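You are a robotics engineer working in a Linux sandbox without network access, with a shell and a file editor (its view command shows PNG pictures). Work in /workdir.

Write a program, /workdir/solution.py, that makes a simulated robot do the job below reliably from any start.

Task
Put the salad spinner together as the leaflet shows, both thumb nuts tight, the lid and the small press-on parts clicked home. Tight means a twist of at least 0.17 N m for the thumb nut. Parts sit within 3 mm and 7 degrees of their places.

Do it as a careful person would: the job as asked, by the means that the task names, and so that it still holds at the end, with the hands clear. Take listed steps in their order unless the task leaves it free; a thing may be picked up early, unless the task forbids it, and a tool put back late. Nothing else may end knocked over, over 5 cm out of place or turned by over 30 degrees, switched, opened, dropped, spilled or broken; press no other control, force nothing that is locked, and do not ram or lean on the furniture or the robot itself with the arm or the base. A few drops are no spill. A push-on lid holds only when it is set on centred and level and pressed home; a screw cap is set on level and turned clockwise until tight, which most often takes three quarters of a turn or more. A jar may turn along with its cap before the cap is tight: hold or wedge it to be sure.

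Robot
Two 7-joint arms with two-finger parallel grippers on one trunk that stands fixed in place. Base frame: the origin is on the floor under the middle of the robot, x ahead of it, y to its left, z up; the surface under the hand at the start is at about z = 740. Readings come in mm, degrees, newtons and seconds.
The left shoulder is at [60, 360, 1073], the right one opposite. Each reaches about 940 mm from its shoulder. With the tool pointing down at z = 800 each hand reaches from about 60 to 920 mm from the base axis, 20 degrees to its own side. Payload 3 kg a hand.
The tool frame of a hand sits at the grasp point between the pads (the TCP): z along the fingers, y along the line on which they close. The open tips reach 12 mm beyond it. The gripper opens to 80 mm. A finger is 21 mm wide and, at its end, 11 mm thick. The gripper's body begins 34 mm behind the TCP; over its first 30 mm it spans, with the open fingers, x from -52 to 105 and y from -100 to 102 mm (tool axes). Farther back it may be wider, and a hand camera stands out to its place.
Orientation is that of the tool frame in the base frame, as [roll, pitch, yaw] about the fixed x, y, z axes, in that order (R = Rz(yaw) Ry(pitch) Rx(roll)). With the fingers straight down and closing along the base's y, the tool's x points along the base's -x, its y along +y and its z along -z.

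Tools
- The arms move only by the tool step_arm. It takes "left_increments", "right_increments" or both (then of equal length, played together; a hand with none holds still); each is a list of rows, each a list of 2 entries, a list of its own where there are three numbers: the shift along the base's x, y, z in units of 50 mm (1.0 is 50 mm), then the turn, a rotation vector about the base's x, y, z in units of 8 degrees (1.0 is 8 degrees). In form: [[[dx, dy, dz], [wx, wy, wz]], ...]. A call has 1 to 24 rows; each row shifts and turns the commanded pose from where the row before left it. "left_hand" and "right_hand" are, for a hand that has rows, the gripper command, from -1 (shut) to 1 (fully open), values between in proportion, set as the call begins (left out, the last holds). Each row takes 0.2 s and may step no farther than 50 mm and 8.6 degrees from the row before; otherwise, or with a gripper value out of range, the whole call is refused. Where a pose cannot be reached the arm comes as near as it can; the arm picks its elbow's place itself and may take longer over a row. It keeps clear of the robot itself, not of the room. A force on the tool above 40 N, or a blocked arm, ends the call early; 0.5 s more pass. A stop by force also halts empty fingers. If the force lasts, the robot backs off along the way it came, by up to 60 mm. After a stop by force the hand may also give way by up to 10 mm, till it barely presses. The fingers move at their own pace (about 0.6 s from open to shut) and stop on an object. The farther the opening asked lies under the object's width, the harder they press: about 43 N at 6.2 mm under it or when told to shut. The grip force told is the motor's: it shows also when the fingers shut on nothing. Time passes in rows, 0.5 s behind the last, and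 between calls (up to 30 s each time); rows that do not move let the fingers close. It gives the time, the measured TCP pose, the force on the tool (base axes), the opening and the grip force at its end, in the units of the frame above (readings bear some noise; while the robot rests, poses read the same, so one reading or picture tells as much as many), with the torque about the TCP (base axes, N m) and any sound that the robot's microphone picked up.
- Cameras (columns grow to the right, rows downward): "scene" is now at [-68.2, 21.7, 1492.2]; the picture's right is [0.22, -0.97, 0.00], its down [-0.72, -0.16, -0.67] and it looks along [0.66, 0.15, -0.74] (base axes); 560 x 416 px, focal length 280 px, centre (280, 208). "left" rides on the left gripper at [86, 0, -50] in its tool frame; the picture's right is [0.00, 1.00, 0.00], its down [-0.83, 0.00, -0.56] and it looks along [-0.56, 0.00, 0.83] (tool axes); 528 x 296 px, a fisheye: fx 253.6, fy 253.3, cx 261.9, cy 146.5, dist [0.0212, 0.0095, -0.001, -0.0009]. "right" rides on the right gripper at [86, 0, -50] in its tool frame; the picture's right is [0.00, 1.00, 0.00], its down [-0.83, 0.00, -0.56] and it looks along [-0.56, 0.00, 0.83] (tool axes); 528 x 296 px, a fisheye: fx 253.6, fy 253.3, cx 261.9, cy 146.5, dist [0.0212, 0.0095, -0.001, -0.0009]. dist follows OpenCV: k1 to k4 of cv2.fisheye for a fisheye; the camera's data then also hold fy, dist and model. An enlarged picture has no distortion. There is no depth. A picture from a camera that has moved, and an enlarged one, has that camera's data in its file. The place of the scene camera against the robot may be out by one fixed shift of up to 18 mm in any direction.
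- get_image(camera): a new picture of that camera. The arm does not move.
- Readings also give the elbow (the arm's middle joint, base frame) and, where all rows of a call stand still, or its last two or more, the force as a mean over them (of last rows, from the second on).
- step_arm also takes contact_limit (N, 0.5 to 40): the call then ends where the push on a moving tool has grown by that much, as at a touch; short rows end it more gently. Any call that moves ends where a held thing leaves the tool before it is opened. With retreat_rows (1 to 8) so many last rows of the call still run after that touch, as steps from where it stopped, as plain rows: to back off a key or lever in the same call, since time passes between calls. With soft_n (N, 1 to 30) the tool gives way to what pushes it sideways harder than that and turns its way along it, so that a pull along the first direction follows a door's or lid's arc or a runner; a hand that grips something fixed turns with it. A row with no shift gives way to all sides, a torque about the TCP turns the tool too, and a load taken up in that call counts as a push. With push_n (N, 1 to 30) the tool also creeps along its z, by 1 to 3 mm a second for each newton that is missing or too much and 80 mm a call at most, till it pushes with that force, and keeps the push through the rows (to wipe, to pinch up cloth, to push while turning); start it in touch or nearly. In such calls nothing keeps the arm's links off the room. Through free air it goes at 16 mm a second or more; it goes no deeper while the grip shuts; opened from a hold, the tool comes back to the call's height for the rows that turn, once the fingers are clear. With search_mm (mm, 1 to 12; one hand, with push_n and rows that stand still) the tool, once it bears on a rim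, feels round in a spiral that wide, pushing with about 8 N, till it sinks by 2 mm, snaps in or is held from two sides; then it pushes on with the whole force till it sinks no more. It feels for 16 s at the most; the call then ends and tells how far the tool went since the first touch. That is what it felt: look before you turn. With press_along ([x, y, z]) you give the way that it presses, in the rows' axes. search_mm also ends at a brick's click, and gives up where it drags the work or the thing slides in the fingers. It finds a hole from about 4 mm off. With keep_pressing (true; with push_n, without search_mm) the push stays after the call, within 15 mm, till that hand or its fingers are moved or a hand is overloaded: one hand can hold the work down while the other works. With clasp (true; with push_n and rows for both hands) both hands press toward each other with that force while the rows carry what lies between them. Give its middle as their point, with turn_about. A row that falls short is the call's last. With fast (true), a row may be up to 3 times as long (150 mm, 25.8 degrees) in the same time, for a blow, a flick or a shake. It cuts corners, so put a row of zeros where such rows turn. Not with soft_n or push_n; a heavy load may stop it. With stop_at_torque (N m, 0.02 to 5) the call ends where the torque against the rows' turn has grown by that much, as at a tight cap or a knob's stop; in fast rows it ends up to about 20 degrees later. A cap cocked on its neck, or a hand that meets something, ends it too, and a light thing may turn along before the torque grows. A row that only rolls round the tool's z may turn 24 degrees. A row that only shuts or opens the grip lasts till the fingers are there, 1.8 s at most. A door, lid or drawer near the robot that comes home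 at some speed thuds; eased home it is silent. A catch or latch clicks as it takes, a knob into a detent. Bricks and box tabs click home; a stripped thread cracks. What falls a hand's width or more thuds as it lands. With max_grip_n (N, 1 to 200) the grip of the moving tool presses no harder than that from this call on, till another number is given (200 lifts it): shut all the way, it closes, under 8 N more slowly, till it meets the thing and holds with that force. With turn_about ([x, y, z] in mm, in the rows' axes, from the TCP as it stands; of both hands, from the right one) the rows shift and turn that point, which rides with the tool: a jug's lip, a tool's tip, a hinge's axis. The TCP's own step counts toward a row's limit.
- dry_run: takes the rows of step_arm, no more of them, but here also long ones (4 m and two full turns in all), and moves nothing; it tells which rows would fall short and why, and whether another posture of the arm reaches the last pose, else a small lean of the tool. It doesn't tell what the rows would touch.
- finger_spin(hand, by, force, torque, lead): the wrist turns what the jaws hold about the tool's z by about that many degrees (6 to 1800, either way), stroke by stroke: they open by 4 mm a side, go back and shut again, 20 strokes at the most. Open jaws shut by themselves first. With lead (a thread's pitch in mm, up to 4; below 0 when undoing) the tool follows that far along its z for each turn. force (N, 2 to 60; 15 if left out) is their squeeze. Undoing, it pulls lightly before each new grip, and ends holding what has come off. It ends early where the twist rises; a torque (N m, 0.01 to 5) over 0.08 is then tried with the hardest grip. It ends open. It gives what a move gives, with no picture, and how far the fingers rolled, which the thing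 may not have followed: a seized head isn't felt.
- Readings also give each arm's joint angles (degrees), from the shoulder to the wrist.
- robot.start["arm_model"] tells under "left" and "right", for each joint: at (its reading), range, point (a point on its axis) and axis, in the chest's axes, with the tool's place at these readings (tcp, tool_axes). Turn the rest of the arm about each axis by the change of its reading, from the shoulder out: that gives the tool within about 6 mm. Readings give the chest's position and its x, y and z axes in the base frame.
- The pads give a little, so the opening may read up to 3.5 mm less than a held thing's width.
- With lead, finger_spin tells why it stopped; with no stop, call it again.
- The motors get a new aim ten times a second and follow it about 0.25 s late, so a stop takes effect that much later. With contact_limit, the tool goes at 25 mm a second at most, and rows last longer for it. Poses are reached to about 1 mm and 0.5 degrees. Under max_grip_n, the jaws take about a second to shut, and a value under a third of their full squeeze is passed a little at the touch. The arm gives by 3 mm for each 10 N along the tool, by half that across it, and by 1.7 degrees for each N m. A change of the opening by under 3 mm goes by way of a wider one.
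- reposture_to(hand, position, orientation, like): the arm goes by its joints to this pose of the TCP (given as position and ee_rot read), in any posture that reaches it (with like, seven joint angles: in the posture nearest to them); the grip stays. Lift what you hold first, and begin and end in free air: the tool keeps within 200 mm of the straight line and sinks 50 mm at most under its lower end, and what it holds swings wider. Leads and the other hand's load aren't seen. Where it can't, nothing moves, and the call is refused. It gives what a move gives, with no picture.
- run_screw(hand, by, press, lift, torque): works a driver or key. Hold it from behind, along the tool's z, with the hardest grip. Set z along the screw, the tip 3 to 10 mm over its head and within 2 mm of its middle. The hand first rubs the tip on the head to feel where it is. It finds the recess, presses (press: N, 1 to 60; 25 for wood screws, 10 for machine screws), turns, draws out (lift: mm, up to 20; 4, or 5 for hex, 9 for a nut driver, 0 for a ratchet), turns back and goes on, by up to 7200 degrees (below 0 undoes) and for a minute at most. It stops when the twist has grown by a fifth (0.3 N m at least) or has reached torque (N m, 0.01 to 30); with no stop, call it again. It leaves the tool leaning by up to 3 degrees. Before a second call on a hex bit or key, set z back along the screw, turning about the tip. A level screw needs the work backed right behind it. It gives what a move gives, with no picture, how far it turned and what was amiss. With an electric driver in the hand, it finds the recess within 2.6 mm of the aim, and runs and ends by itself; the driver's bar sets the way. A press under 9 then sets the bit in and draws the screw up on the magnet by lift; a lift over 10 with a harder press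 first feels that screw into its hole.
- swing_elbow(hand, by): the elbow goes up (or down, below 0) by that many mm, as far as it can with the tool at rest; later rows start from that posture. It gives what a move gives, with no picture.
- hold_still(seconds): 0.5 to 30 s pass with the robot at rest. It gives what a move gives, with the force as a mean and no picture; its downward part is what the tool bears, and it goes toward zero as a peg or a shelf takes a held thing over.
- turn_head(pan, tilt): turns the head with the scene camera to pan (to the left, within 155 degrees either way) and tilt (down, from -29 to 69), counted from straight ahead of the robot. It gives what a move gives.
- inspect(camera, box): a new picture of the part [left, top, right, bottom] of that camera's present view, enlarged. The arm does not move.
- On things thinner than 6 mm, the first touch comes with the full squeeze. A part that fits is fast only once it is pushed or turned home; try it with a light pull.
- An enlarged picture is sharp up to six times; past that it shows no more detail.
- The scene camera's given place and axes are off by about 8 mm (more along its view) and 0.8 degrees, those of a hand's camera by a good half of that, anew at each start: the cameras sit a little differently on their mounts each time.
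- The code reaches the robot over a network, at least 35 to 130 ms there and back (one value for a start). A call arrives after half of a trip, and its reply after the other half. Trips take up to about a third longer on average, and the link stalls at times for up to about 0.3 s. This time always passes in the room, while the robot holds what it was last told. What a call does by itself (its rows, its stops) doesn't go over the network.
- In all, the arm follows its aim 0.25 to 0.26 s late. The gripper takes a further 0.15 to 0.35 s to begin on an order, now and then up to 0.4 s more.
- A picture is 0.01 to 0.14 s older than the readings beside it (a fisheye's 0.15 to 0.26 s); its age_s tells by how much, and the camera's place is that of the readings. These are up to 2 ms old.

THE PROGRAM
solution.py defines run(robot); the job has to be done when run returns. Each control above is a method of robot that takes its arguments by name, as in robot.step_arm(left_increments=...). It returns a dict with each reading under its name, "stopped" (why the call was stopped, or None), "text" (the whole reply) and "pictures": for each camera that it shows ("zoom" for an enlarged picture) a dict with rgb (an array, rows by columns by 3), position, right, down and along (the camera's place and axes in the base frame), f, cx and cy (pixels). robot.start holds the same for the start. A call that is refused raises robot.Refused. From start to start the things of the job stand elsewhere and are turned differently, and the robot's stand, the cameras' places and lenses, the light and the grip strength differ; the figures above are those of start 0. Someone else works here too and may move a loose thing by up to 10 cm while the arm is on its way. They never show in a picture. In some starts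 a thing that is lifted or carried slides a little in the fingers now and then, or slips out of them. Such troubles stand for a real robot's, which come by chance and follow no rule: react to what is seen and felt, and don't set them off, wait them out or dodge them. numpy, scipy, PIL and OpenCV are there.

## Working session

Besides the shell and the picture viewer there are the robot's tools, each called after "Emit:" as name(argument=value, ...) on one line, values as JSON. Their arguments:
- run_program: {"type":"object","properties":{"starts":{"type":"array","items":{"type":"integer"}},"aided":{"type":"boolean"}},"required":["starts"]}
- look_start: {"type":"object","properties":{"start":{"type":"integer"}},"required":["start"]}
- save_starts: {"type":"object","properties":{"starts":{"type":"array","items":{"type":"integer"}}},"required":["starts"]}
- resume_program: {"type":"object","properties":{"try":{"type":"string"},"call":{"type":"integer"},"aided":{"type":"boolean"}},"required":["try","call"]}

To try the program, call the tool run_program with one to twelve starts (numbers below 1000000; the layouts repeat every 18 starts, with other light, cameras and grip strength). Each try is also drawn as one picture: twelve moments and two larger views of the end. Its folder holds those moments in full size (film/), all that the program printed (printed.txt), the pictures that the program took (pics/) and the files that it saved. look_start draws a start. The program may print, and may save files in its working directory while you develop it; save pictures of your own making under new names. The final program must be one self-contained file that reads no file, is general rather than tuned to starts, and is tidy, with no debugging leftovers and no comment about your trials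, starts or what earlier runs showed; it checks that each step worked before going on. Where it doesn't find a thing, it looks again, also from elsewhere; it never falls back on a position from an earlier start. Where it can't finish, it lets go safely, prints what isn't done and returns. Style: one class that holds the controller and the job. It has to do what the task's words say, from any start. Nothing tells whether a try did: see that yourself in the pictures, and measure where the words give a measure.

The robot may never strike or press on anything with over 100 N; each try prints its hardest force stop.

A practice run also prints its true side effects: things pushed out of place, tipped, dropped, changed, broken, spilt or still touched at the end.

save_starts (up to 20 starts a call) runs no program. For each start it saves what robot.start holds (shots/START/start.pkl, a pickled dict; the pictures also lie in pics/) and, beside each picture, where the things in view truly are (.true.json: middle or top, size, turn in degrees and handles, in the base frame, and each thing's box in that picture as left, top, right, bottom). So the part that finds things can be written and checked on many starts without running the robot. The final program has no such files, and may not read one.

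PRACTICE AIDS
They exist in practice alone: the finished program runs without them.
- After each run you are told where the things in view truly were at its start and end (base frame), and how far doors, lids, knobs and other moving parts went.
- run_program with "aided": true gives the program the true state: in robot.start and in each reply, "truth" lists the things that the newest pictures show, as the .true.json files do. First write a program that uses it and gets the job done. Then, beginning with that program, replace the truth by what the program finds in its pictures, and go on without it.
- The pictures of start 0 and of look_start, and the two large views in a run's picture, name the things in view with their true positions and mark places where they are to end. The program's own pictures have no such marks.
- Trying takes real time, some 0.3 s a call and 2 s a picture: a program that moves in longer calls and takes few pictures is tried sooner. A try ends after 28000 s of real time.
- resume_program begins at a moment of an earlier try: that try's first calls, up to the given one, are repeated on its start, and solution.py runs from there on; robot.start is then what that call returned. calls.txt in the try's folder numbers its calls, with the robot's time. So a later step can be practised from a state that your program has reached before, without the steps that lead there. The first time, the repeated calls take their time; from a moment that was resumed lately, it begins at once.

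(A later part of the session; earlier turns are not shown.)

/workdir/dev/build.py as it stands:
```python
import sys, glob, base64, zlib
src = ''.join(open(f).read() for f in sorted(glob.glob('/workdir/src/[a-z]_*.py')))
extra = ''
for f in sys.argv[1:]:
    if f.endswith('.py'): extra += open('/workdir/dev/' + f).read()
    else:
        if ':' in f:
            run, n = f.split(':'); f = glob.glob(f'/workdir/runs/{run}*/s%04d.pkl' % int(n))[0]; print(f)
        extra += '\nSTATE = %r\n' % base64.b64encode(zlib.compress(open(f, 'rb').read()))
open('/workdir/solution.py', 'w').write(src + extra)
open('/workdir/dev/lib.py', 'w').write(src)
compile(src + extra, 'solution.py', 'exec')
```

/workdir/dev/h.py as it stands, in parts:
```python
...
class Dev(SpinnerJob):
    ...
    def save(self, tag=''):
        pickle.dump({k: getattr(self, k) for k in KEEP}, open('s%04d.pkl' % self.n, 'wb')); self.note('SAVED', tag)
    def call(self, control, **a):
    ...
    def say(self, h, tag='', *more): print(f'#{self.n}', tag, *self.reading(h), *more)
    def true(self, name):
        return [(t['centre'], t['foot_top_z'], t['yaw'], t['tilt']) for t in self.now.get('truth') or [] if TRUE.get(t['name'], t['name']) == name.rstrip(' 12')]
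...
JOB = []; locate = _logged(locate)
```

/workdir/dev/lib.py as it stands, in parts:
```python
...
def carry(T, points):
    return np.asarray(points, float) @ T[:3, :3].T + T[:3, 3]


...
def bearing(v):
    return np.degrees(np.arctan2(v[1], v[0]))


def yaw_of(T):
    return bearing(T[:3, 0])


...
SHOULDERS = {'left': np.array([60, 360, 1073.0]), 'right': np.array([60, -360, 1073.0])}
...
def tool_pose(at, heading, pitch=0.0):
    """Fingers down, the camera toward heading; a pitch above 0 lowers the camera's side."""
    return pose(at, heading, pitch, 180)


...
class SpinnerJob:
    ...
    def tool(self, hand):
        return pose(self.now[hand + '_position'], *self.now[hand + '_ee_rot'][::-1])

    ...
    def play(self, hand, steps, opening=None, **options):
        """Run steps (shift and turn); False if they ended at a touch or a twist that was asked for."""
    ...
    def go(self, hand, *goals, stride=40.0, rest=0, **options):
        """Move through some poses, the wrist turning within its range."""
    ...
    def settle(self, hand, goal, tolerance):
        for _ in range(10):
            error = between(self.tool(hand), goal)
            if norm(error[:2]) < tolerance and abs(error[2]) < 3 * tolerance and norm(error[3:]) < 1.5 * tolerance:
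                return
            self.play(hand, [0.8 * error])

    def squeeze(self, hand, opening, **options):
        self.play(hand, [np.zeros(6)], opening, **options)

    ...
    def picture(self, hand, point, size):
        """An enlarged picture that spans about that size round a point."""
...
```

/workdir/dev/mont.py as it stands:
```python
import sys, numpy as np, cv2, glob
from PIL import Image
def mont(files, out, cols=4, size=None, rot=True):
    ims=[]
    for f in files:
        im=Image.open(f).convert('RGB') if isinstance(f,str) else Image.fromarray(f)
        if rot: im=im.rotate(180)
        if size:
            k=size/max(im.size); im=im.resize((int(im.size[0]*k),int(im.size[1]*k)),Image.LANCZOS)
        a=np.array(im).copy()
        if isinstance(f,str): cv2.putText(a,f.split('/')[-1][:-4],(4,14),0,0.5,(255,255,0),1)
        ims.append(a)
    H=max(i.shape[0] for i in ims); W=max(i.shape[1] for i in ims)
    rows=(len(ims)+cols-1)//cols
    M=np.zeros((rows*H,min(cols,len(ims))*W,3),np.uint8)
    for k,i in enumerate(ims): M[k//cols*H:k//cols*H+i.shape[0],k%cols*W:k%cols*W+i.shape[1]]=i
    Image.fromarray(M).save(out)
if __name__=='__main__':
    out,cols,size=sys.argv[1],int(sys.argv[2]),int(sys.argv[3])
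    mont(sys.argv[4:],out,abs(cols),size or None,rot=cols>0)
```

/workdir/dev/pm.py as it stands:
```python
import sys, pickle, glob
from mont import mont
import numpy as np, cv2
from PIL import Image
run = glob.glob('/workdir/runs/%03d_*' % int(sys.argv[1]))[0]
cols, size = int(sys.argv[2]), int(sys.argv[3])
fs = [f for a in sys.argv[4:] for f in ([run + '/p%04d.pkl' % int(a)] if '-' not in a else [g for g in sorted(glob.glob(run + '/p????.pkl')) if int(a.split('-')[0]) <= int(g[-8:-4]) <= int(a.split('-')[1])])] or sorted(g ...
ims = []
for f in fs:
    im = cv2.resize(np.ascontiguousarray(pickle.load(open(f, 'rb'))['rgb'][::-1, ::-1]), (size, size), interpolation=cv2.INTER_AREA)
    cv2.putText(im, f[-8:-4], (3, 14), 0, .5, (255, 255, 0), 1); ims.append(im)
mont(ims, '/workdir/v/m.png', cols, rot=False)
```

Emit:
resume_program(try="019_start0", call=230, aided=true)

```text
start 0: the program ran to its end; ended at 439 s after 36 calls; force stops 0; side effects: none; picture: runs/020_start0/film.png
truly, at the start (base frame, mm): spinner bowl middle [566.0, 288.0, 790.0], turned 83.0 degrees; pivot bush middle [653.0, -65.0, 752.0], turned -131.0 degrees; spinner basket middle [757.0, 531.0, 792.0], turned -91.0 degrees; small gear middle [623.0, -221.0, 745.0], turned -13.0 degrees; idler gear middle [601.0, 114.0, 745.0], turned 67.0 degrees; large gear middle [660.0, 6.0, 768.0], turned -90.0 degrees; gear cover middle [745.0, -64.0, 758.0], turned -90.0 degrees; spinner crank middle [523.0, -245.0, 753.0], turned 53.0 degrees; spinner lid middle [541.0, 525.0, 778.0], turned 3.0 degrees; thumb nut middle [725.0, 136.0, 747.0], turned -64.0 degrees; thumb nut middle [483.0, 96.0, 747.0], turned 175.0 degrees; brake button middle [821.0, -114.0,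 751.0], turned 180.0 degrees; drain stopper middle [478.0, 144.0, 751.0], turned 56.0 degrees; axle cap middle [455.0, -128.0, 746.0], turned 134.0 degrees; spinner grip middle [846.0, 8.0, 750.0], turned 94.0 degrees; gear tray middle [645.0, -64.0, 749.0], turned -90.0 degrees
truly, at the end (base frame, mm): spinner bowl middle [567.0, 288.0, 790.0], turned 81.0 degrees; spinner basket middle [564.0, 289.0, 802.0], turned -99.0 degrees; small gear middle [564.0, 288.0, 850.0], turned 81.0 degrees; large gear middle [571.0, 345.0, 869.0], turned -6.0 degrees; gear cover middle [573.0, 301.0, 859.0], turned 82.0 degrees; spinner crank middle [523.0, -245.0, 753.0], turned 53.0 degrees; spinner lid middle [563.0, 288.0, 866.0], turned 82.0 degrees; thumb nut middle [556.0, 237.0, 871.0], turned -8.0 degrees; thumb nut middle [483.0, 96.0, 747.0], turned 175.0 degrees; drain stopper middle [478.0, 144.0, 751.0], turned 56.0 degrees; axle cap middle [455.0, -128.0, 746.0], turned 134.0 degrees; spinner grip middle [846.0, 8.0, 750.0], turned 94.0 degrees; gear tray middle [645.0, -64.0, 749.0], turned -90.0 degrees; red napkin middle [616.0, -596.0, 762.0]; spinner leaflet middle [979.0, 293.0, 873.0], turned -89.0 degrees
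, 0.01, -0.02] w 20.6 [([557.0, 237.0, 874.0], [867.0, 881.0], -3.0, 0), ([483.0, 96.0, 747.0], [740.0, 754.0], 175.0, 0)] [ 558.   238.5  877.9   47.7   -0.1 -179.8]
clock: 380.2
left_position: [556.8, 237.7, 882.7]
left_ee_rot: [-179.4, -0.1, 47.3]
left_force: [-0.1, 0.2, 0.2]
left_mean force: [0.02, 0.18, 0.01]
left_moment: [0.01, 0.0, 0.01]
left_gripper_width: 33.4
left_finger_force: 0.0
left_joint angles: [13.2, 11.7, 0.7, 134.9, -0.8, 33.8, -118.1]
left_elbow: [201.7, 326.2, 1366.3]
right_position: [398.7, -520.1, 1078.9]
right_ee_rot: [-179.6, -0.1, -119.5]
right_force: [0.3, 0.6, -0.2]
right_mean force: [-0.01, -0.01, 0.03]
right_moment: [-0.01, -0.02, 0.01]
right_gripper_width: 42.1
right_finger_force: 0.1
right_joint angles: [3.8, -35.2, -26.4, 147.9, -16.6, 65.0, -71.6]
right_elbow: [-60.6, -405.4, 1375.6]
chest position: [0.0, 0.1, 1072.9]
chest axes: [[1.0, 0.0, 0.0], [0.0, 1.0, 0.0], [0.0, 0.0, 1.0]]
head pan, tilt: [12.8, 47.7]
fingers rolled: 360.0
strokes: 3
#261 spun [556.8, 237.7, 882.7] [-179.4, -0.1, 47.3] F [-0.1, 0.2, 0.2] M [0.01, 0.0, 0.01] w 33.4 [([567.0, 288.0, 790.0], [740.0, 840.0], 82.0, 0)]
[([557.0, 237.0, 873.0], [866.0, 880.0], -4.0, 0), ([483.0, 96.0, 747.0], [740.0, 754.0], 175.0, 0)] [([567.0, 288.0, 790.0], [740.0, 840.0], 82.0, 0)]
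clock: 409.5
left_position: [556.5, 237.1, 881.9]
left_ee_rot: [-179.2, 0.0, 47.3]
left_force: [-0.6, 0.5, -0.5]
left_mean force: [0.01, -0.14, 0.24]
left_moment: [0.01, 0.0, -0.01]
left_gripper_width: 34.4
left_finger_force: 0.1
left_joint angles: [4.6, 12.0, 9.1, 134.7, -4.0, 34.1, -115.9]
left_el
#263 spun [556.5, 237.1, 881.9] [-179.2, 0.0, 47.3] F [-0.6, 0.5, -0.5] M [0.01, 0.0, -0.01] w 34.4 [([567.0, 288.0, 790.0], [740.0, 840.0], 82.0, 0)]
[([556.0, 237.0, 872.0], [865.0, 879.0], -6.0, 0), ([483.0, 96.0, 747.0], [740.0, 754.0], 175.0, 0)] [([567.0, 288.0, 790.0], [740.0, 840.0], 82.0, 0)]
clock: 438.9
left_position: [555.4, 236.5, 881.3]
left_ee_rot: [-179.1, 0.0, 46.7]
left_force: [0.6, 1.5, -0.5]
left_mean force: [-0.03, 0.06, -0.16]
left_moment: [-0.01, 0.0, -0.01]
left_gripper_width: 34.0
left_finger_force: 0.0
left_joint angles: [-0.3, 12.2, 14.0, 134.8, -6.1, 34.2, -114.8]
left
#265 spun [555.4, 236.5, 881.3] [-179.1, 0.0, 46.7] F [0.6, 1.5, -0.5] M [-0.01, 0.0, -0.01] w 34.0 [([567.0, 288.0, 790.0], [740.0, 840.0], 81.0, 0)]
[([556.0, 237.0, 871.0], [864.0, 878.0], -8.0, 0), ([483.0, 96.0, 747.0], [740.0, 754.0], 175.0, 0)] [([567.0, 288.0, 790.0], [740.0, 840.0], 81.0, 0)]
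```

```bash
cd /workdir && tail -n 22 runs/020_start0/log.txt | cut -c1-230; cat > dev/e9.py <<'E'
def brief(r): return {k: v for k, v in r.items() if not k.startswith(('left', 'right', 'chest', 'head', 'text', 'truth', 'pictures'))}
def run(robot):
    j = Dev(robot); JOB.append(j)
    for k in range(1):
        r = j.call('finger_spin', hand='left', by=1800, force=15, torque=0.25, lead=1.0)
        print(brief(r)); print(r['text'][r['text'].index('head pan'):]); j.say('left', 'spun', j.true('bowl'))
        v = j.picture('left', carry(j.tool('left'), (0, 0, 10)), 80); print(j.true('nut'), j.true('bowl'))
        print([t for t in j.now['truth'] if 'nut' in t['name']][0])
E
python dev/build.py h.py e9.py; tail -2 runs/020_start0/calls.txt
```

```text
#248 341s    locate nut 1 [557.3 235.3 885.   63.4   0.1   0. ] moved [ 0.  -0.2  0.2  0.  -0.  -0. ] score 0.75 239
#248 341s    locate lid [564.1 289.5 828.   83.1   0.    0. ] moved [0.1 1.1 0.  0.  0.  0.1] score 0.72 210
#249 342s l  sink<bring [559.1, 239.2, 892.3] [-179.8, -0.1, 47.5] F [0.0, -0.8, 0.2] M [0.01, -0.01, 0.01] w 20.6 
#250 343s l  settle<bring [558.8, 237.9, 890.7] [-179.8, -0.1, 47.5] F [0.1, -0.3, 0.3] M [-0.01, -0.01, 0.01] w 20.6 
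#251 344s l  settle<bring [557.6, 238.7, 890.7] [-179.8, -0.1, 48.0] F [-0.6, 0.3, 0.0] M [0.02, 0.04, 0.02] w 20.6 
#252 345s l  settle<bring [557.6, 238.8, 891.6] [-179.8, -0.1, 48.0] F [1.0, 0.4, -0.1] M [0.01, -0.04, 0.0] w 20.6 
#253 346s l  settle<bring [557.6, 238.6, 890.5] [-179.8, -0.1, 47.5] F [-0.1, 0.6, -0.1] M [-0.01, -0.03, -0.04] w 20.6 
#254 346s l  settle<bring [558.6, 239.1, 890.5] [-179.8, -0.1, 47.5] F [0.3, -0.9, -0.8] M [0.0, -0.02, 0.0] w 20.6 
#255 347s l  settle<bring [557.7, 237.6, 891.3] [-179.8, -0.1, 48.0] F [-0.6, -0.1, 0.0] M [0.02, 0.03, 0.01] w 20.6 
#256 348s l  settle<bring [557.5, 238.8, 891.5] [-179.8, -0.1, 47.5] F [0.0, 0.4, 1.0] M [0.01, -0.02, 0.0] w 20.6 
#257 349s l  settle<bring [558.5, 238.2, 889.8] [-179.8, 0.0, 48.0] F [-0.1, 0.4, 0.2] M [0.01, -0.01, 0.03] w 20.6 
#258 349s l  settle<bring [558.5, 238.5, 891.2] [-179.8, -0.1, 47.5] F [0.4, 0.1, 0.4] M [-0.02, -0.02, 0.0] w 20.6 
#259 350s l  settle<bring [557.2, 239.2, 891.4] [-179.8, -0.1, 47.5] F [0.6, -0.7, 0.3] M [-0.03, 0.01, -0.01] w 20.6 
#259 350s SAVED over
#260 352s l  sink [557.2, 237.6, 883.6] [-179.8, -0.1, 48.0] F [0.5, -0.1, -0.3] M [0.01, 0.01, -0.02] w 20.6 {'stopped': 'stopped in row 5 (left hand): the force on the tool changed by as much'}
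#260 352s SAVED touch
#261 380s l finger_spin  [556.8, 237.7, 882.7] [-179.4, -0.1, 47.3] F [-0.1, 0.2, 0.2] M [0.01, 0.0, 0.01] w 33.4 {'fingers rolled': 360.0, 'strokes': 3}
#262 380s l inspect picture [556.8, 237.7, 882.7] [-179.4, -0.1, 47.3] F [-0.1, 0.2, 0.2] M [0.01, 0.0, 0.01] w 33.4 
#263 410s l finger_spin  [556.5, 237.1, 881.9] [-179.2, 0.0, 47.3] F [-0.6, 0.5, -0.5] M [0.01, 0.0, -0.01] w 34.4 {'fingers rolled': 360.0, 'strokes': 3}
#264 410s l inspect picture [556.5, 237.1, 881.9] [-179.2, 0.0, 47.3] F [-0.6, 0.5, -0.5] M [0.01, 0.0, -0.01] w 34.4 
#265 439s l finger_spin  [555.4, 236.5, 881.3] [-179.1, 0.0, 46.7] F [0.6, 1.5, -0.5] M [-0.01, 0.0, -0.01] w 34.0 {'fingers rolled': 360.0, 'strokes': 3}
#266 439s l inspect picture [555.4, 236.5, 881.3] [-179.1, 0.0, 46.7] F [0.6, 1.5, -0.5] M [-0.01, 0.0, -0.01] w 34.0 
265 438.9 s finger_spin
266 439.0 s inspect
```

Emit:
resume_program(try="020_start0", call=266, aided=true)

```text
start 0: the program ran to its end; ended at 504 s after 5 calls; force stops 0; side effects: none; picture: runs/021_start0/film.png
truly, at the start (base frame, mm): spinner bowl middle [566.0, 288.0, 790.0], turned 83.0 degrees; pivot bush middle [653.0, -65.0, 752.0], turned -131.0 degrees; spinner basket middle [757.0, 531.0, 792.0], turned -91.0 degrees; small gear middle [623.0, -221.0, 745.0], turned -13.0 degrees; idler gear middle [601.0, 114.0, 745.0], turned 67.0 degrees; large gear middle [660.0, 6.0, 768.0], turned -90.0 degrees; gear cover middle [745.0, -64.0, 758.0], turned -90.0 degrees; spinner crank middle [523.0, -245.0, 753.0], turned 53.0 degrees; spinner lid middle [541.0, 525.0, 778.0], turned 3.0 degrees; thumb nut middle [725.0, 136.0, 747.0], turned -64.0 degrees; thumb nut middle [483.0, 96.0,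 747.0], turned 175.0 degrees; brake button middle [821.0, -114.0, 751.0], turned 180.0 degrees; drain stopper middle [478.0, 144.0, 751.0], turned 56.0 degrees; axle cap middle [455.0, -128.0, 746.0], turned 134.0 degrees; spinner grip middle [846.0, 8.0, 750.0], turned 94.0 degrees; gear tray middle [645.0, -64.0, 749.0], turned -90.0 degrees
truly, at the end (base frame, mm): spinner bowl middle [566.0, 288.0, 790.0], turned 81.0 degrees; spinner basket middle [563.0, 289.0, 802.0], turned -100.0 degrees; small gear middle [564.0, 289.0, 850.0], turned 80.0 degrees; large gear middle [571.0, 345.0, 869.0], turned -6.0 degrees; gear cover middle [573.0, 302.0, 859.0], turned 81.0 degrees; spinner crank middle [523.0, -245.0, 753.0], turned 53.0 degrees; spinner lid middle [562.0, 288.0, 866.0], turned 81.0 degrees; thumb nut middle [554.0, 237.0, 869.0], turned 86.0 degrees; thumb nut middle [483.0, 96.0, 747.0], turned 175.0 degrees; brake button middle [821.0, -114.0, 751.0], turned 180.0 degrees; drain stopper middle [478.0, 144.0, 751.0], turned 56.0 degrees; axle cap middle [455.0, -128.0, 746.0], turned 134.0 degrees; spinner grip middle [846.0, 8.0, 750.0], turned 94.0 degrees; gear tray middle [645.0, -64.0, 749.0], turned -90.0 degrees; red napkin middle [616.0, -596.0, 762.0]; spinner leaflet middle [979.0, 293.0, 873.0], turned -89.0 degrees
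{'stopped': None, 'clock': 503.8, 'fingers rolled': 980.0, 'strokes': 6}
head pan, tilt: [12.8, 47.7]
fingers rolled: 980.0
strokes: 6
#4 spun [554.5, 236.8, 879.3] [-179.5, 1.2, -34.7] F [-0.2, 0.6, 0.4] M [-0.04, 0.0, 0.04] w 33.7 [([566.0, 288.0, 790.0], [740.0, 840.0], 81.0, 0)]
[([554.0, 237.0, 869.0], [862.0, 876.0], 86.0, 0), ([483.0, 96.0, 747.0], [740.0, 754.0], 175.0, 0)] [([566.0, 288.0, 790.0], [740.0, 840.0], 81.0, 0)]
{'name': 'thumb nut', 'centre': [554.0, 237.0, 869.0], 'size': [21.0, 21.0, 14.0], 'yaw': 86.0, 'tilt': 0, 'foot_top_z': [862.0, 876.0]}
```

```bash
cd /workdir && cat > dev/e9.py <<'E'
def brief(r): return {k: v for k, v in r.items() if not k.startswith(('left', 'right', 'chest', 'head', 'text', 'truth', 'pictures'))}
def run(robot):
    j = Dev(robot); JOB.append(j)
    for k in range(2):
        r = j.call('finger_spin', hand='left', by=720, force=15, torque=0.25, lead=1.0)
        print(brief(r)); print(r['text'][:r['text'].index('clock')], r['text'][r['text'].index('head pan'):]); j.say('left', 'spun', j.true('bowl'))
        v = j.picture('left', carry(j.tool('left'), (0, 0, 10)), 80); print(j.true('nut'), j.true('bowl'))
E
python dev/build.py h.py e9.py; tail -2 runs/021_start0/calls.txt
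```

```text
270 503.8 s finger_spin
271 503.8 s inspect
```

Emit:
resume_program(try="021_start0", call=271, aided=true)

```text
start 0: the program ran to its end; ended at 567 s after 7 calls; force stops 0; side effects: none; picture: runs/022_start0/film.png
truly, at the start (base frame, mm): spinner bowl middle [566.0, 288.0, 790.0], turned 83.0 degrees; pivot bush middle [653.0, -65.0, 752.0], turned -131.0 degrees; spinner basket middle [757.0, 531.0, 792.0], turned -91.0 degrees; small gear middle [623.0, -221.0, 745.0], turned -13.0 degrees; idler gear middle [601.0, 114.0, 745.0], turned 67.0 degrees; large gear middle [660.0, 6.0, 768.0], turned -90.0 degrees; gear cover middle [745.0, -64.0, 758.0], turned -90.0 degrees; spinner crank middle [523.0, -245.0, 753.0], turned 53.0 degrees; spinner lid middle [541.0, 525.0, 778.0], turned 3.0 degrees; thumb nut middle [725.0, 136.0, 747.0], turned -64.0 degrees; thumb nut middle [483.0, 96.0, 747.0], turned 175.0 degrees; brake button middle [821.0, -114.0, 751.0], turned 180.0 degrees; drain stopper middle [478.0, 144.0, 751.0], turned 56.0 degrees; axle cap middle [455.0, -128.0, 746.0], turned 134.0 degrees; spinner grip middle [846.0, 8.0, 750.0], turned 94.0 degrees; gear tray middle [645.0, -64.0, 749.0], turned -90.0 degrees
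truly, at the end (base frame, mm): spinner bowl middle [608.0, 231.0, 790.0], turned -35.0 degrees; spinner basket middle [611.0, 234.0, 802.0], turned 147.0 degrees; large gear middle [658.0, 201.0, 869.0], turned -123.0 degrees; gear cover middle [618.0, 219.0, 859.0], turned -34.0 degrees; spinner crank middle [523.0, -245.0, 753.0], turned 53.0 degrees; spinner lid middle [610.0, 234.0, 866.0], turned -35.0 degrees; thumb nut middle [567.0, 264.0, 868.0], turned -133.0 degrees; thumb nut middle [483.0, 96.0, 747.0], turned 175.0 degrees; drain stopper middle [478.0, 144.0, 751.0], turned 56.0 degrees; axle cap middle [455.0, -128.0, 746.0], turned 134.0 degrees; spinner grip middle [846.0, 8.0, 750.0], turned 94.0 degrees; gear tray middle [645.0, -64.0, 749.0], turned -90.0 degrees; red napkin middle [616.0, -596.0, 762.0]; spinner leaflet middle [979.0, 293.0, 873.0], turned -89.0 degrees
{'stopped': 'the grip shut on nothing', 'clock': 564.5, 'fingers rolled': 224.0, 'strokes': 6}
 head pan, tilt: [12.8, 47.7]
fingers rolled: 224.0
strokes: 6
stopped: the grip shut on nothing
#4 spun [558.1, 243.5, 876.1] [-179.3, -1.0, 71.6] F [-0.2, 0.6, 0.4] M [-0.04, 0.0, 0.04] w 0.0 [([608.0, 231.0, 790.0], [740.0, 840.0], -35.0, 0)]
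[([567.0, 264.0, 868.0], [861.0, 875.0], -133.0, 0), ([483.0, 96.0, 747.0], [740.0, 754.0], 175.0, 0)] [([608.0, 231.0, 790.0], [740.0, 840.0], -35.0, 0)]
{'stopped': 'the jaws are shut, and hold nothing', 'clock': 566.7, 'fingers rolled': 0.0, 'strokes': 0}
 head pan, tilt: [12.8, 47.7]
fingers rolled: 0.0
strokes: 0
stopped: the jaws are shut, and hold nothing
#6 spun [558.1, 243.5, 876.1] [-179.3, -1.0, 71.6] F [0.7, 0.3, -0.1] M [-0.05, 0.0, -0.02] w 0.0 [([608.0, 231.0, 790.0], [740.0, 840.0], -35.0, 0)]
[([567.0, 264.0, 868.0], [861.0, 875.0], -133.0, 0), ([483.0, 96.0, 747.0], [740.0, 754.0], 175.0, 0)] [([608.0, 231.0, 790.0], [740.0, 840.0], -35.0, 0)]
```

```bash
cd /workdir && cat > dev/e9.py <<'E'
def run(robot):
    j = Dev(robot); JOB.append(j)
    T = tool_pose((554.3, 236.9, 878.5), 150)
    j.go('left', T); j.settle('left', T, 0.6); j.squeeze('left', 0); j.save('held')
    def look(tag):
        j.picture('left', carry(j.tool('left'), (0, 0, 10)), 300)
        print(tag, j.now['left_position'], j.now['left_ee_rot'][2], 'F', j.now['left_force'], 'M', j.now['left_moment'][2], j.true('nut')[0], j.true('lid')[0][::2])
    look('start')
    r = j.play('left', [np.r_[0, 0, 0, 0, 0, -8]] * 24, stop_at_torque=0.1); look(r)
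    for k in range(7):
        j.play('left', [np.r_[0, 0, 0, 0, 0, -3]] * 2); look(k)
    for k in range(5):
        j.play('left', [np.r_[0, 0, 0, 0, 0, -2]] * 2 + [np.zeros(6)], push_n=15); look(k)
E
python dev/build.py h.py e9.py
```

```text
(no output)
```

Emit:
resume_program(try="021_start0", call=271, aided=true)

```text
start 0: the program ran to its end; ended at 531 s after 34 calls; force stops 0; side effects: spinner nut is still touched; picture: runs/023_start0/film.png
truly, at the start (base frame, mm): spinner bowl middle [566.0, 288.0, 790.0], turned 83.0 degrees; pivot bush middle [653.0, -65.0, 752.0], turned -131.0 degrees; spinner basket middle [757.0, 531.0, 792.0], turned -91.0 degrees; small gear middle [623.0, -221.0, 745.0], turned -13.0 degrees; idler gear middle [601.0, 114.0, 745.0], turned 67.0 degrees; large gear middle [660.0, 6.0, 768.0], turned -90.0 degrees; gear cover middle [745.0, -64.0, 758.0], turned -90.0 degrees; spinner crank middle [523.0, -245.0, 753.0], turned 53.0 degrees; spinner lid middle [541.0, 525.0, 778.0], turned 3.0 degrees; thumb nut middle [725.0, 136.0, 747.0], turned -64.0 degrees; thumb nut middle [483.0, 96.0, 747.0], turned 175.0 degrees; brake button middle [821.0, -114.0, 751.0], turned 180.0 degrees; drain stopper middle [478.0, 144.0, 751.0], turned 56.0 degrees; axle cap middle [455.0, -128.0, 746.0], turned 134.0 degrees; spinner grip middle [846.0, 8.0, 750.0], turned 94.0 degrees; gear tray middle [645.0, -64.0, 749.0], turned -90.0 degrees
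truly, at the end (base frame, mm): spinner bowl middle [589.0, 277.0, 790.0], turned 54.0 degrees; spinner basket middle [587.0, 280.0, 802.0], turned -126.0 degrees; large gear middle [620.0, 326.0, 869.0], turned -33.0 degrees; gear cover middle [601.0, 287.0, 859.0], turned 54.0 degrees; spinner crank middle [523.0, -245.0, 753.0], turned 53.0 degrees; spinner lid middle [586.0, 279.0, 866.0], turned 54.0 degrees; thumb nut middle [555.0, 237.0, 868.0], turned -52.0 degrees; thumb nut middle [483.0, 96.0, 747.0], turned 175.0 degrees; drain stopper middle [478.0, 144.0, 751.0], turned 56.0 degrees; axle cap middle [455.0, -128.0, 746.0], turned 134.0 degrees; spinner grip middle [846.0, 8.0, 750.0], turned 94.0 degrees; gear tray middle [645.0, -64.0, 749.0], turned -90.0 degrees; red napkin middle [616.0, -596.0, 762.0]; spinner leaflet middle [979.0, 293.0, 873.0], turned -89.0 degrees
start [555.0, 236.7, 877.6] 150.1 F [0.1, -1.0, 0.0] M 0.0 ([554.0, 237.0, 869.0], [862.0, 876.0], 86.0, 0) ([563.0, 288.0, 866.0], 81.0)
False [554.6, 236.6, 877.4] 66.4 F [0.7, -1.4, -0.3] M -0.04 ([555.0, 237.0, 868.0], [861.0, 875.0], 2.0, 0) ([563.0, 288.0, 866.0], 81.0)
0 [553.9, 236.9, 877.5] 60.5 F [-0.5, -0.5, -0.5] M 0.04 ([554.0, 237.0, 868.0], [861.0, 875.0], -4.0, 0) ([562.0, 289.0, 866.0], 81.0)
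1 [553.8, 236.7, 877.5] 54.6 F [-1.2, 1.7, -0.2] M 0.13 ([554.0, 237.0, 868.0], [861.0, 875.0], -10.0, 0) ([562.0, 288.0, 866.0], 81.0)
2 [554.4, 236.5, 877.6] 48.7 F [-1.4, 2.1, -1.1] M 0.18 ([555.0, 236.0, 868.0], [861.0, 875.0], -16.0, 0) ([567.0, 287.0, 866.0], 77.0)
3 [553.9, 236.9, 877.5] 42.6 F [-1.6, 1.1, -0.3] M 0.13 ([554.0, 237.0, 868.0], [861.0, 875.0], -21.0, 0) ([570.0, 287.0, 866.0], 72.0)
4 [553.9, 236.6, 878.0] 36.4 F [-1.5, 1.2, -1.0] M 0.12 ([554.0, 237.0, 869.0], [862.0, 876.0], -27.0, 0) ([575.0, 284.0, 866.0], 66.0)
5 [554.4, 237.0, 877.9] 30.7 F [-1.1, 1.9, 0.3] M 0.16 ([555.0, 237.0, 869.0], [862.0, 876.0], -33.0, 0) ([579.0, 283.0, 866.0], 62.0)
6 [553.8, 236.5, 877.6] 24.4 F [-0.8, 0.2, -0.4] M 0.09 ([554.0, 237.0, 869.0], [862.0, 876.0], -39.0, 0) ([584.0, 280.0, 866.0], 56.0)
0 [554.2, 236.8, 877.3] 21.0 F [-8.2, 4.9, 15.6] M 0.18 ([554.0, 237.0, 868.0], [861.0, 875.0], -40.0, 0) ([584.0, 279.0, 866.0], 55.0)
1 [554.5, 237.0, 877.2] 16.9 F [-7.6, 2.0, 15.0] M 0.27 ([555.0, 237.0, 868.0], [861.0, 875.0], -43.0, 0) ([585.0, 280.0, 866.0], 55.0)
2 [554.9, 237.2, 877.2] 13.0 F [-7.7, 5.1, 16.0] M 0.26 ([555.0, 237.0, 868.0], [861.0, 875.0], -46.0, 0) ([585.0, 280.0, 866.0], 55.0)
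3 [555.2, 237.2, 877.1] 9.0 F [-5.3, 4.9, 14.7] M 0.36 ([555.0, 237.0, 868.0], [861.0, 875.0], -49.0, 0) ([585.0, 279.0, 866.0], 54.0)
4 [555.3, 237.2, 876.9] 5.0 F [-5.6, 4.5, 14.6] M 0.28 ([555.0, 237.0, 868.0], [861.0, 875.0], -52.0, 0) ([586.0, 279.0, 866.0], 54.0)
```

```bash
cd /workdir && cat > dev/e9.py <<'E'
def run(robot):
    j = Dev(robot); JOB.append(j)
    def look(tag):
        j.picture('left', carry(j.tool('left'), (0, 0, 10)), 300)
        print(tag, j.now['left_position'], j.now['left_ee_rot'], 'F', j.now['left_force'], 'M', j.now['left_moment'][2], j.true('nut')[0][:3], j.true('lid')[0][::2], j.now.get('heard', ''))
    at = j.tool('left')[:3, 3].copy(); top = bearing(at - SHOULDERS['left']) + 135 + 96; turned = 0
    for k in range(16):
        if k:
            j.squeeze('left', 29); j.go('left', tool_pose(at - [0, 0, turned / 360], top)); j.squeeze('left', 0)
        h0 = yaw_of(j.tool('left'))
        r = j.play('left', [np.r_[0, 0, 0, 0, 0, -8]] * (24 if k else 4), push_n=10, stop_at_torque=0.2)
        turned += (h0 - yaw_of(j.tool('left'))) % 360
        if k % 3 == 0 or not r: look((k, r, round(turned)))
        if not r: break
    j.save('tight')
    for k in range(3):
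        j.play('left', [np.r_[0, 0, 0, 0, 0, -3]] + [np.zeros(6)], push_n=15); look(k)
    j.squeeze('left', 29); look('open'); j.squeeze('left', 0)
    for k in range(7):
        j.play('left', [np.r_[0, 0, 0, 0, 0, -4]] * 2 + [np.zeros(6)], push_n=28); look(k)
E
python dev/build.py h.py e9.py 020:260
```

```text
/workdir/runs/020_start0/s0260.pkl
```

Emit:
resume_program(try="020_start0", call=260, aided=true)

```text
start 0: the program ran to its end; ended at 515 s after 76 calls; force stops 0; side effects: spinner cover is still touched; spinner nut is still touched; picture: runs/024_start0/film.png
truly, at the start (base frame, mm): spinner bowl middle [566.0, 288.0, 790.0], turned 83.0 degrees; pivot bush middle [653.0, -65.0, 752.0], turned -131.0 degrees; spinner basket middle [757.0, 531.0, 792.0], turned -91.0 degrees; small gear middle [623.0, -221.0, 745.0], turned -13.0 degrees; idler gear middle [601.0, 114.0, 745.0], turned 67.0 degrees; large gear middle [660.0, 6.0, 768.0], turned -90.0 degrees; gear cover middle [745.0, -64.0, 758.0], turned -90.0 degrees; spinner crank middle [523.0, -245.0, 753.0], turned 53.0 degrees; spinner lid middle [541.0, 525.0, 778.0], turned 3.0 degrees; thumb nut middle [725.0, 136.0, 747.0], turned -64.0 degrees; thumb nut middle [483.0, 96.0, 747.0], turned 175.0 degrees; brake button middle [821.0, -114.0, 751.0], turned 180.0 degrees; drain stopper middle [478.0, 144.0, 751.0], turned 56.0 degrees; axle cap middle [455.0, -128.0, 746.0], turned 134.0 degrees; spinner grip middle [846.0, 8.0, 750.0], turned 94.0 degrees; gear tray middle [645.0, -64.0, 749.0], turned -90.0 degrees
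truly, at the end (base frame, mm): spinner bowl middle [569.0, 289.0, 790.0], turned 84.0 degrees; spinner basket middle [565.0, 290.0, 802.0], turned -96.0 degrees; small gear middle [565.0, 290.0, 850.0], turned 84.0 degrees; large gear middle [571.0, 347.0, 869.0], turned -4.0 degrees; gear cover middle [576.0, 304.0, 859.0], turned 84.0 degrees; spinner crank middle [523.0, -245.0, 753.0], turned 53.0 degrees; spinner lid middle [565.0, 289.0, 866.0], turned 84.0 degrees; thumb nut middle [560.0, 238.0, 869.0], turned 109.0 degrees; thumb nut middle [483.0, 96.0, 747.0], turned 175.0 degrees; brake button middle [821.0, -114.0, 751.0], turned 180.0 degrees; drain stopper middle [478.0, 144.0, 751.0], turned 56.0 degrees; axle cap middle [455.0, -128.0, 746.0], turned 134.0 degrees; spinner grip middle [846.0, 8.0, 750.0], turned 94.0 degrees; gear tray middle [645.0, -64.0, 749.0], turned -90.0 degrees; red napkin middle [616.0, -596.0, 762.0]; spinner leaflet middle [979.0, 293.0, 873.0], turned -89.0 degrees
(0, True, 32) [557.6, 237.6, 883.3] [-179.9, 0.0, 16.0] F [-3.7, -2.7, 8.5] M 0.05 ([557.0, 237.0, 874.0], [867.0, 881.0], -35.0) ([564.0, 289.0, 866.0], 83.0) 
(3, True, 608) [557.0, 237.4, 878.7] [180.0, 0.0, 25.2] F [-5.4, -1.6, 9.5] M 0.01 ([558.0, 238.0, 873.0], [866.0, 880.0], 111.0) ([564.0, 289.0, 866.0], 83.0) 
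(6, True, 1184) [558.6, 237.6, 875.0] [180.0, 0.0, 25.3] F [-0.6, 0.3, 10.6] M -0.03 ([558.0, 238.0, 871.0], [864.0, 878.0], -105.0) ([564.0, 289.0, 866.0], 83.0) 
(9, True, 1760) [558.0, 237.3, 874.2] [179.8, -0.1, 24.9] F [-2.5, -2.6, 9.0] M 0.03 ([558.0, 238.0, 869.0], [862.0, 876.0], 41.0) ([564.0, 289.0, 866.0], 83.0) 
(11, False, 1988) [558.9, 237.8, 873.4] [-179.9, 0.0, -178.7] F [1.1, 1.7, 0.2] M -0.07 ([559.0, 238.0, 869.0], [862.0, 876.0], 174.0) ([564.0, 290.0, 866.0], 84.0) 
0 [559.0, 237.6, 873.3] [-180.0, 0.0, 178.3] F [-6.7, 1.6, 18.0] M 0.04 ([559.0, 238.0, 869.0], [862.0, 876.0], 171.0) ([564.0, 290.0, 866.0], 84.0) 
1 [559.0, 237.6, 873.3] [-180.0, 0.0, 175.3] F [-4.0, 2.2, 14.0] M 0.03 ([559.0, 238.0, 869.0], [862.0, 876.0], 168.0) ([564.0, 290.0, 866.0], 85.0) 
2 [559.0, 237.6, 873.5] [180.0, 0.0, 172.2] F [-4.3, 2.4, 14.3] M 0.06 ([559.0, 238.0, 869.0], [862.0, 876.0], 165.0) ([564.0, 290.0, 866.0], 85.0) 
open [558.8, 237.6, 873.6] [-180.0, 0.0, 172.1] F [0.0, -0.4, 1.0] M 0.02 ([559.0, 238.0, 869.0], [862.0, 876.0], 165.0) ([564.0, 290.0, 866.0], 84.0) 
0 [559.1, 237.5, 873.5] [179.9, 0.2, 164.2] F [-10.2, 3.0, 26.2] M 0.01 ([559.0, 238.0, 869.0], [862.0, 876.0], 157.0) ([564.0, 289.0, 866.0], 85.0) 
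1 [559.4, 237.3, 873.5] [179.9, 0.2, 156.2] F [-10.3, 2.3, 28.3] M 0.03 ([559.0, 238.0, 869.0], [862.0, 876.0], 149.0) ([564.0, 289.0, 866.0], 85.0) 
2 [559.5, 237.2, 873.5] [179.9, 0.3, 148.4] F [-7.2, 0.7, 26.5] M 0.05 ([559.0, 238.0, 869.0], [862.0, 876.0], 141.0) ([564.0, 289.0, 866.0], 85.0) 
3 [559.6, 237.2, 873.3] [-180.0, 0.3, 140.3] F [-9.0, 0.0, 25.9] M 0.08 ([560.0, 238.0, 869.0], [862.0, 876.0], 133.0) ([564.0, 289.0, 866.0], 85.0) 
4 [559.8, 237.1, 873.2] [-180.0, 0.3, 132.5] F [-9.3, 0.1, 28.2] M 0.13 ([560.0, 237.0, 869.0], [862.0, 876.0], 125.0) ([565.0, 289.0, 866.0], 85.0) 
5 [559.9, 237.1, 873.2] [179.9, 0.3, 124.5] F [-5.8, -0.6, 27.5] M 0.2 ([560.0, 238.0, 869.0], [862.0, 876.0], 117.0) ([565.0, 289.0, 866.0], 84.0) 
6 [560.0, 237.1, 873.2] [179.9, 0.3, 116.4] F [-5.8, 1.1, 28.1] M 0.18 ([560.0, 238.0, 869.0], [862.0, 876.0], 109.0) ([565.0, 289.0, 866.0], 84.0)
```

```bash
cd /workdir && cat > dev/e9.py <<'E'
def run(robot):
    j = Dev(robot); JOB.append(j)
    def look(tag):
        j.picture('left', carry(j.tool('left'), (0, 0, 10)), 300)
        print(tag, j.now['left_position'], j.now['left_ee_rot'][2], 'F', j.now['left_force'][2], 'M', j.now['left_moment'][2], j.true('nut')[0][:3:2], j.true('lid')[0][::2], j.now.get('heard', ''))
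    at = j.tool('left')[:3, 3].copy(); top = bearing(at - SHOULDERS['left']) + 135 + 96; turned = 0; r = True
    for k in range(20):
        if k:
            j.squeeze('left', 29); j.go('left', tool_pose(at - [0, 0, turned / 360], top)); j.squeeze('left', 0)
        h0 = yaw_of(j.tool('left'))
        r = j.play('left', [np.r_[0, 0, -8 / 360, 0, 0, -8]] * (24 if k else 4), stop_at_torque=0.11)
        turned += (h0 - yaw_of(j.tool('left'))) % 360
        if k % 4 == 0 or not r: look((k, r, round(turned)))
        if not r:
            M = []
            for i in range(3): j.play('left', [np.r_[0, 0, 0, 0, 0, -2]]); M.append(j.now['left_moment'][2])
            print(M)
            if np.mean(M) > 0.07: break
    j.save('tight')
    for k in range(12):
        j.play('left', [np.r_[0, 0, 0, 0, 0, -3]] * 2, push_n=15 if k < 4 else 28); look(k)
        if k == 3: j.squeeze('left', 29); look('open'); j.squeeze('left', 0)
E
python dev/build.py h.py e9.py 020:260
```

```text
/workdir/runs/020_start0/s0260.pkl
```

Emit:
resume_program(try="020_start0", call=260, aided=true)

```text
start 0: the program crashed; ended at 427 s after 29 calls; force stops 0; side effects: none; picture: runs/025_start0/film.png
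truly, at the start (base frame, mm): spinner bowl middle [566.0, 288.0, 790.0], turned 83.0 degrees; pivot bush middle [653.0, -65.0, 752.0], turned -131.0 degrees; spinner basket middle [757.0, 531.0, 792.0], turned -91.0 degrees; small gear middle [623.0, -221.0, 745.0], turned -13.0 degrees; idler gear middle [601.0, 114.0, 745.0], turned 67.0 degrees; large gear middle [660.0, 6.0, 768.0], turned -90.0 degrees; gear cover middle [745.0, -64.0, 758.0], turned -90.0 degrees; spinner crank middle [523.0, -245.0, 753.0], turned 53.0 degrees; spinner lid middle [541.0, 525.0, 778.0], turned 3.0 degrees; thumb nut middle [725.0, 136.0, 747.0], turned -64.0 degrees; thumb nut middle [483.0, 96.0, 747.0], turned 175.0 degrees; brake button middle [821.0, -114.0, 751.0], turned 180.0 degrees; drain stopper middle [478.0, 144.0, 751.0], turned 56.0 degrees; axle cap middle [455.0, -128.0, 746.0], turned 134.0 degrees; spinner grip middle [846.0, 8.0, 750.0], turned 94.0 degrees; gear tray middle [645.0, -64.0, 749.0], turned -90.0 degrees
truly, at the end (base frame, mm): spinner bowl middle [585.0, 280.0, 790.0], turned 100.0 degrees; spinner basket middle [581.0, 280.0, 802.0], turned -78.0 degrees; small gear middle [582.0, 280.0, 850.0], turned 101.0 degrees; large gear middle [571.0, 336.0, 869.0], turned 14.0 degrees; gear cover middle [587.0, 296.0, 859.0], turned 101.0 degrees; spinner crank middle [523.0, -245.0, 753.0], turned 53.0 degrees; spinner lid middle [581.0, 280.0, 866.0], turned 100.0 degrees; thumb nut middle [591.0, 228.0, 872.0], turned 149.0 degrees; thumb nut middle [483.0, 96.0, 747.0], turned 175.0 degrees; brake button middle [821.0, -114.0, 751.0], turned 180.0 degrees; drain stopper middle [478.0, 144.0, 751.0], turned 56.0 degrees; axle cap middle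 [455.0, -128.0, 746.0], turned 134.0 degrees; spinner grip middle [846.0, 8.0, 750.0], turned 94.0 degrees; gear tray middle [645.0, -64.0, 749.0], turned -90.0 degrees; red napkin middle [616.0, -596.0, 762.0]; spinner leaflet middle [979.0, 293.0, 873.0], turned -89.0 degrees
(0, True, 32) [557.3, 238.2, 883.9] 16.0 F 0.1 M 0.02 ([557.0, 238.0, 875.0], -35.0) ([563.0, 289.0, 866.0], 83.0) 
(4, True, 800) [556.8, 236.0, 883.8] 24.8 F -0.2 M 0.01 ([553.0, 234.0, 873.0], -80.0) ([562.0, 286.0, 866.0], 80.0) 
Traceback (most recent call last):
  File "solution.py", line 1343, in run
    j.squeeze('left', 29); j.go('left', tool_pose(at - [0, 0, turned / 360], top)); j.squeeze('left', 0)
                                                                                    ~~~~~~~~~^^^^^^^^^^^
  File "solution.py", line 891, in squeeze
    self.play(hand, [np.zeros(6)], opening, **options)
    ~~~~~~~~~^^^^^^^^^^^^^^^^^^^^^^^^^^^^^^^^^^^^^^^^^
  File "solution.py", line 864, in play
    raise RuntimeError(f'the {self.held.pop(hand).name} slipped out of the fingers')
RuntimeError: the nut 1 slipped out of the fingers
```

```bash
cd /workdir && cut -c1-150 runs/025_start0/log.txt; cd dev; python pm.py 25 2 500
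```

```text
#264 354s l   [557.3, 238.2, 883.9] [179.9, 0.1, 16.0] F [-0.5, -2.0, 0.1] M [-0.08, 0.02, 0.02] w 20.7 
#265 354s l inspect picture [557.3, 238.2, 883.9] [179.9, 0.1, 16.0] F [-0.5, -2.0, 0.1] M [-0.08, 0.02, 0.02] w 20.7 
#266 355s l  squeeze [557.3, 238.9, 883.8] [-180.0, 0.0, 16.0] F [0.6, 0.0, 0.6] M [-0.01, -0.01, -0.02] w 28.6 
#267 361s l   [557.7, 236.7, 883.9] [-179.7, 0.1, -142.9] F [-0.5, -1.0, -0.5] M [0.01, 0.03, 0.03] w 28.6 
#268 362s l  squeeze [557.3, 237.0, 883.8] [-179.5, 0.1, -143.0] F [-1.0, 0.1, 0.2] M [-0.11, -0.1, 0.02] w 20.6 
#269 367s l   [558.0, 236.7, 883.4] [-179.8, 0.2, 24.7] F [-0.2, -4.3, 0.7] M [-0.09, 0.03, 0.02] w 20.6 
#270 368s l  squeeze [558.0, 236.6, 883.3] [-179.8, 0.2, 25.2] F [-0.1, 0.5, 0.1] M [-0.03, 0.03, -0.01] w 29.0 
#271 374s l   [557.6, 236.5, 883.7] [-180.0, -0.3, -142.7] F [-0.7, -0.5, -0.1] M [0.0, -0.02, 0.0] w 29.0 
#272 375s l  squeeze [557.6, 236.1, 883.6] [180.0, -0.3, -142.9] F [-0.2, -0.9, 0.2] M [0.0, 0.02, 0.01] w 20.5 
#273 380s l   [557.9, 236.1, 883.1] [180.0, -0.2, 25.0] F [1.6, -1.2, 0.3] M [-0.03, -0.02, -0.03] w 20.5 
#274 381s l  squeeze [557.8, 236.1, 883.1] [180.0, -0.3, 25.1] F [1.2, 0.2, 0.8] M [-0.03, 0.03, 0.02] w 29.5 
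#275 387s l   [557.6, 239.2, 883.0] [-179.9, 0.3, -142.5] F [-1.1, -0.4, 0.5] M [-0.01, -0.02, -0.03] w 29.5 
#276 388s l  squeeze [557.4, 238.3, 883.0] [-179.9, 0.4, -142.7] F [-0.2, -2.3, -0.7] M [0.05, -0.07, 0.06] w 20.5 
#277 393s l   [557.7, 239.1, 882.9] [179.9, 0.2, 25.2] F [0.1, 0.1, 0.5] M [-0.1, -0.04, 0.02] w 20.5 
#278 395s l  squeeze [557.8, 239.0, 882.9] [179.9, 0.1, 25.3] F [0.5, 0.1, -0.3] M [-0.02, -0.04, -0.03] w 29.4 
#279 400s l   [557.6, 237.3, 883.2] [-179.8, -0.1, -142.9] F [-0.1, 0.5, -0.2] M [0.01, -0.01, 0.0] w 29.4 
#280 401s l  squeeze [557.5, 237.4, 883.2] [-179.8, -0.1, -143.0] F [-0.6, 0.9, 1.0] M [-0.02, 0.0, 0.01] w 20.7 
#281 406s l   [556.8, 236.0, 883.8] [179.8, 0.2, 24.8] F [-0.7, -2.7, -0.2] M [-0.06, 0.02, 0.01] w 20.7 
#282 406s l inspect picture [556.8, 236.0, 883.8] [179.8, 0.2, 24.8] F [-0.7, -2.7, -0.2] M [-0.06, 0.02, 0.01] w 20.7 
#283 408s l  squeeze [557.3, 236.7, 883.5] [-179.9, 0.1, 25.0] F [-0.1, 0.6, 0.0] M [-0.01, 0.0, -0.01] w 28.5 
#284 413s l   [557.6, 235.7, 882.0] [-179.6, 0.1, -142.7] F [0.2, -2.9, 1.6] M [-0.01, 0.0, -0.06] w 28.8 
#285 414s l  squeeze [557.3, 235.5, 881.6] [180.0, 0.0, -142.4] F [0.8, -3.6, 1.2] M [0.04, 0.0, 0.0] w 20.3 
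#286 420s l   [556.2, 235.1, 881.0] [-180.0, 0.1, 24.9] F [-3.0, -1.8, 0.5] M [-0.18, -0.05, 0.02] w 20.3 
#287 421s l  squeeze [556.8, 236.4, 881.0] [179.9, 0.1, 25.4] F [-0.1, 0.3, 0.3] M [-0.02, 0.0, -0.02] w 29.1 
#288 426s l   [558.2, 238.5, 881.9] [-179.7, -0.1, -142.7] F [-2.5, -2.7, 2.8] M [-0.08, -0.05, -0.1] w 29.1 
#289 427s l  squeeze [557.7, 239.7, 880.8] [-179.7, -0.1, -142.8] F [-0.5, 0.5, 0.3] M [0.0, 0.0, 0.02] w 0.0 
```

View /workdir/v/m.png

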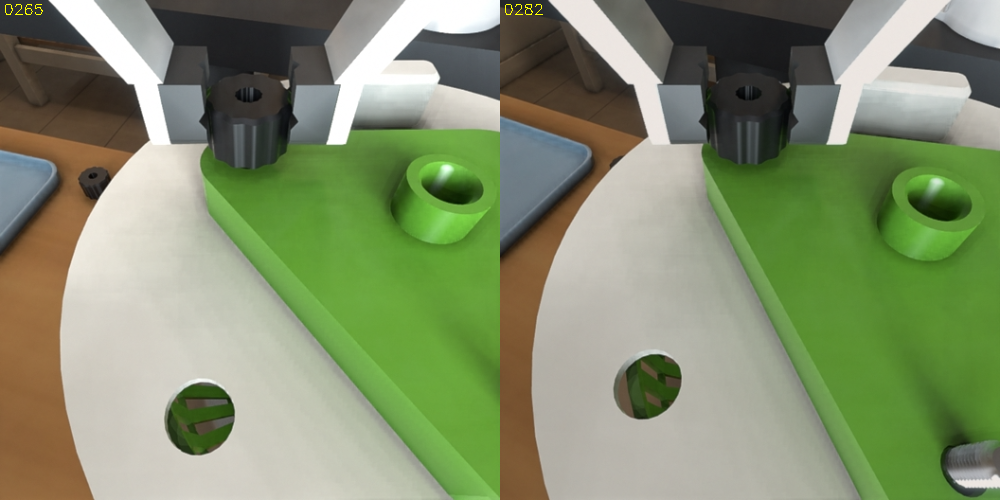

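```bash
cd /workdir && cat > dev/e9.py <<'E'
def brief(r): return {k: v for k, v in r.items() if not k.startswith(('left', 'right', 'chest', 'head', 'text', 'truth', 'pictures'))}
def run(robot):
    j = Dev(robot); JOB.append(j)
    def look(tag):
        j.picture('left', carry(j.tool('left'), (0, 0, 10)), 300)
        print(tag, j.now['left_position'], j.now['left_ee_rot'][2], 'F', j.now['left_force'][2], 'M', j.now['left_moment'][2], j.true('nut')[0][:3:2], j.true('lid')[0][::2], j.now.get('heard', ''))
    for k in range(5):
        r = j.call('finger_spin', hand='left', by=360, force=15, lead=1.0); look(brief(r))
        if r['stopped'] or r['fingers rolled'] < 350: break
    T = j.tool('left'); T[2, 3] = 878.5; T = tool_pose(T[:3, 3], 190); j.go('left', T); j.settle('left', T, 0.6); j.squeeze('left', 0); look('held')
    for k in range(12):
        j.play('left', [np.r_[0, 0, 0, 0, 0, -3]] * 2, push_n=15 if k < 4 else 28); look(k)
        if k == 3: j.squeeze('left', 29); look('open'); j.squeeze('left', 0)
E
python dev/build.py h.py e9.py
```

```text
(no output)
```

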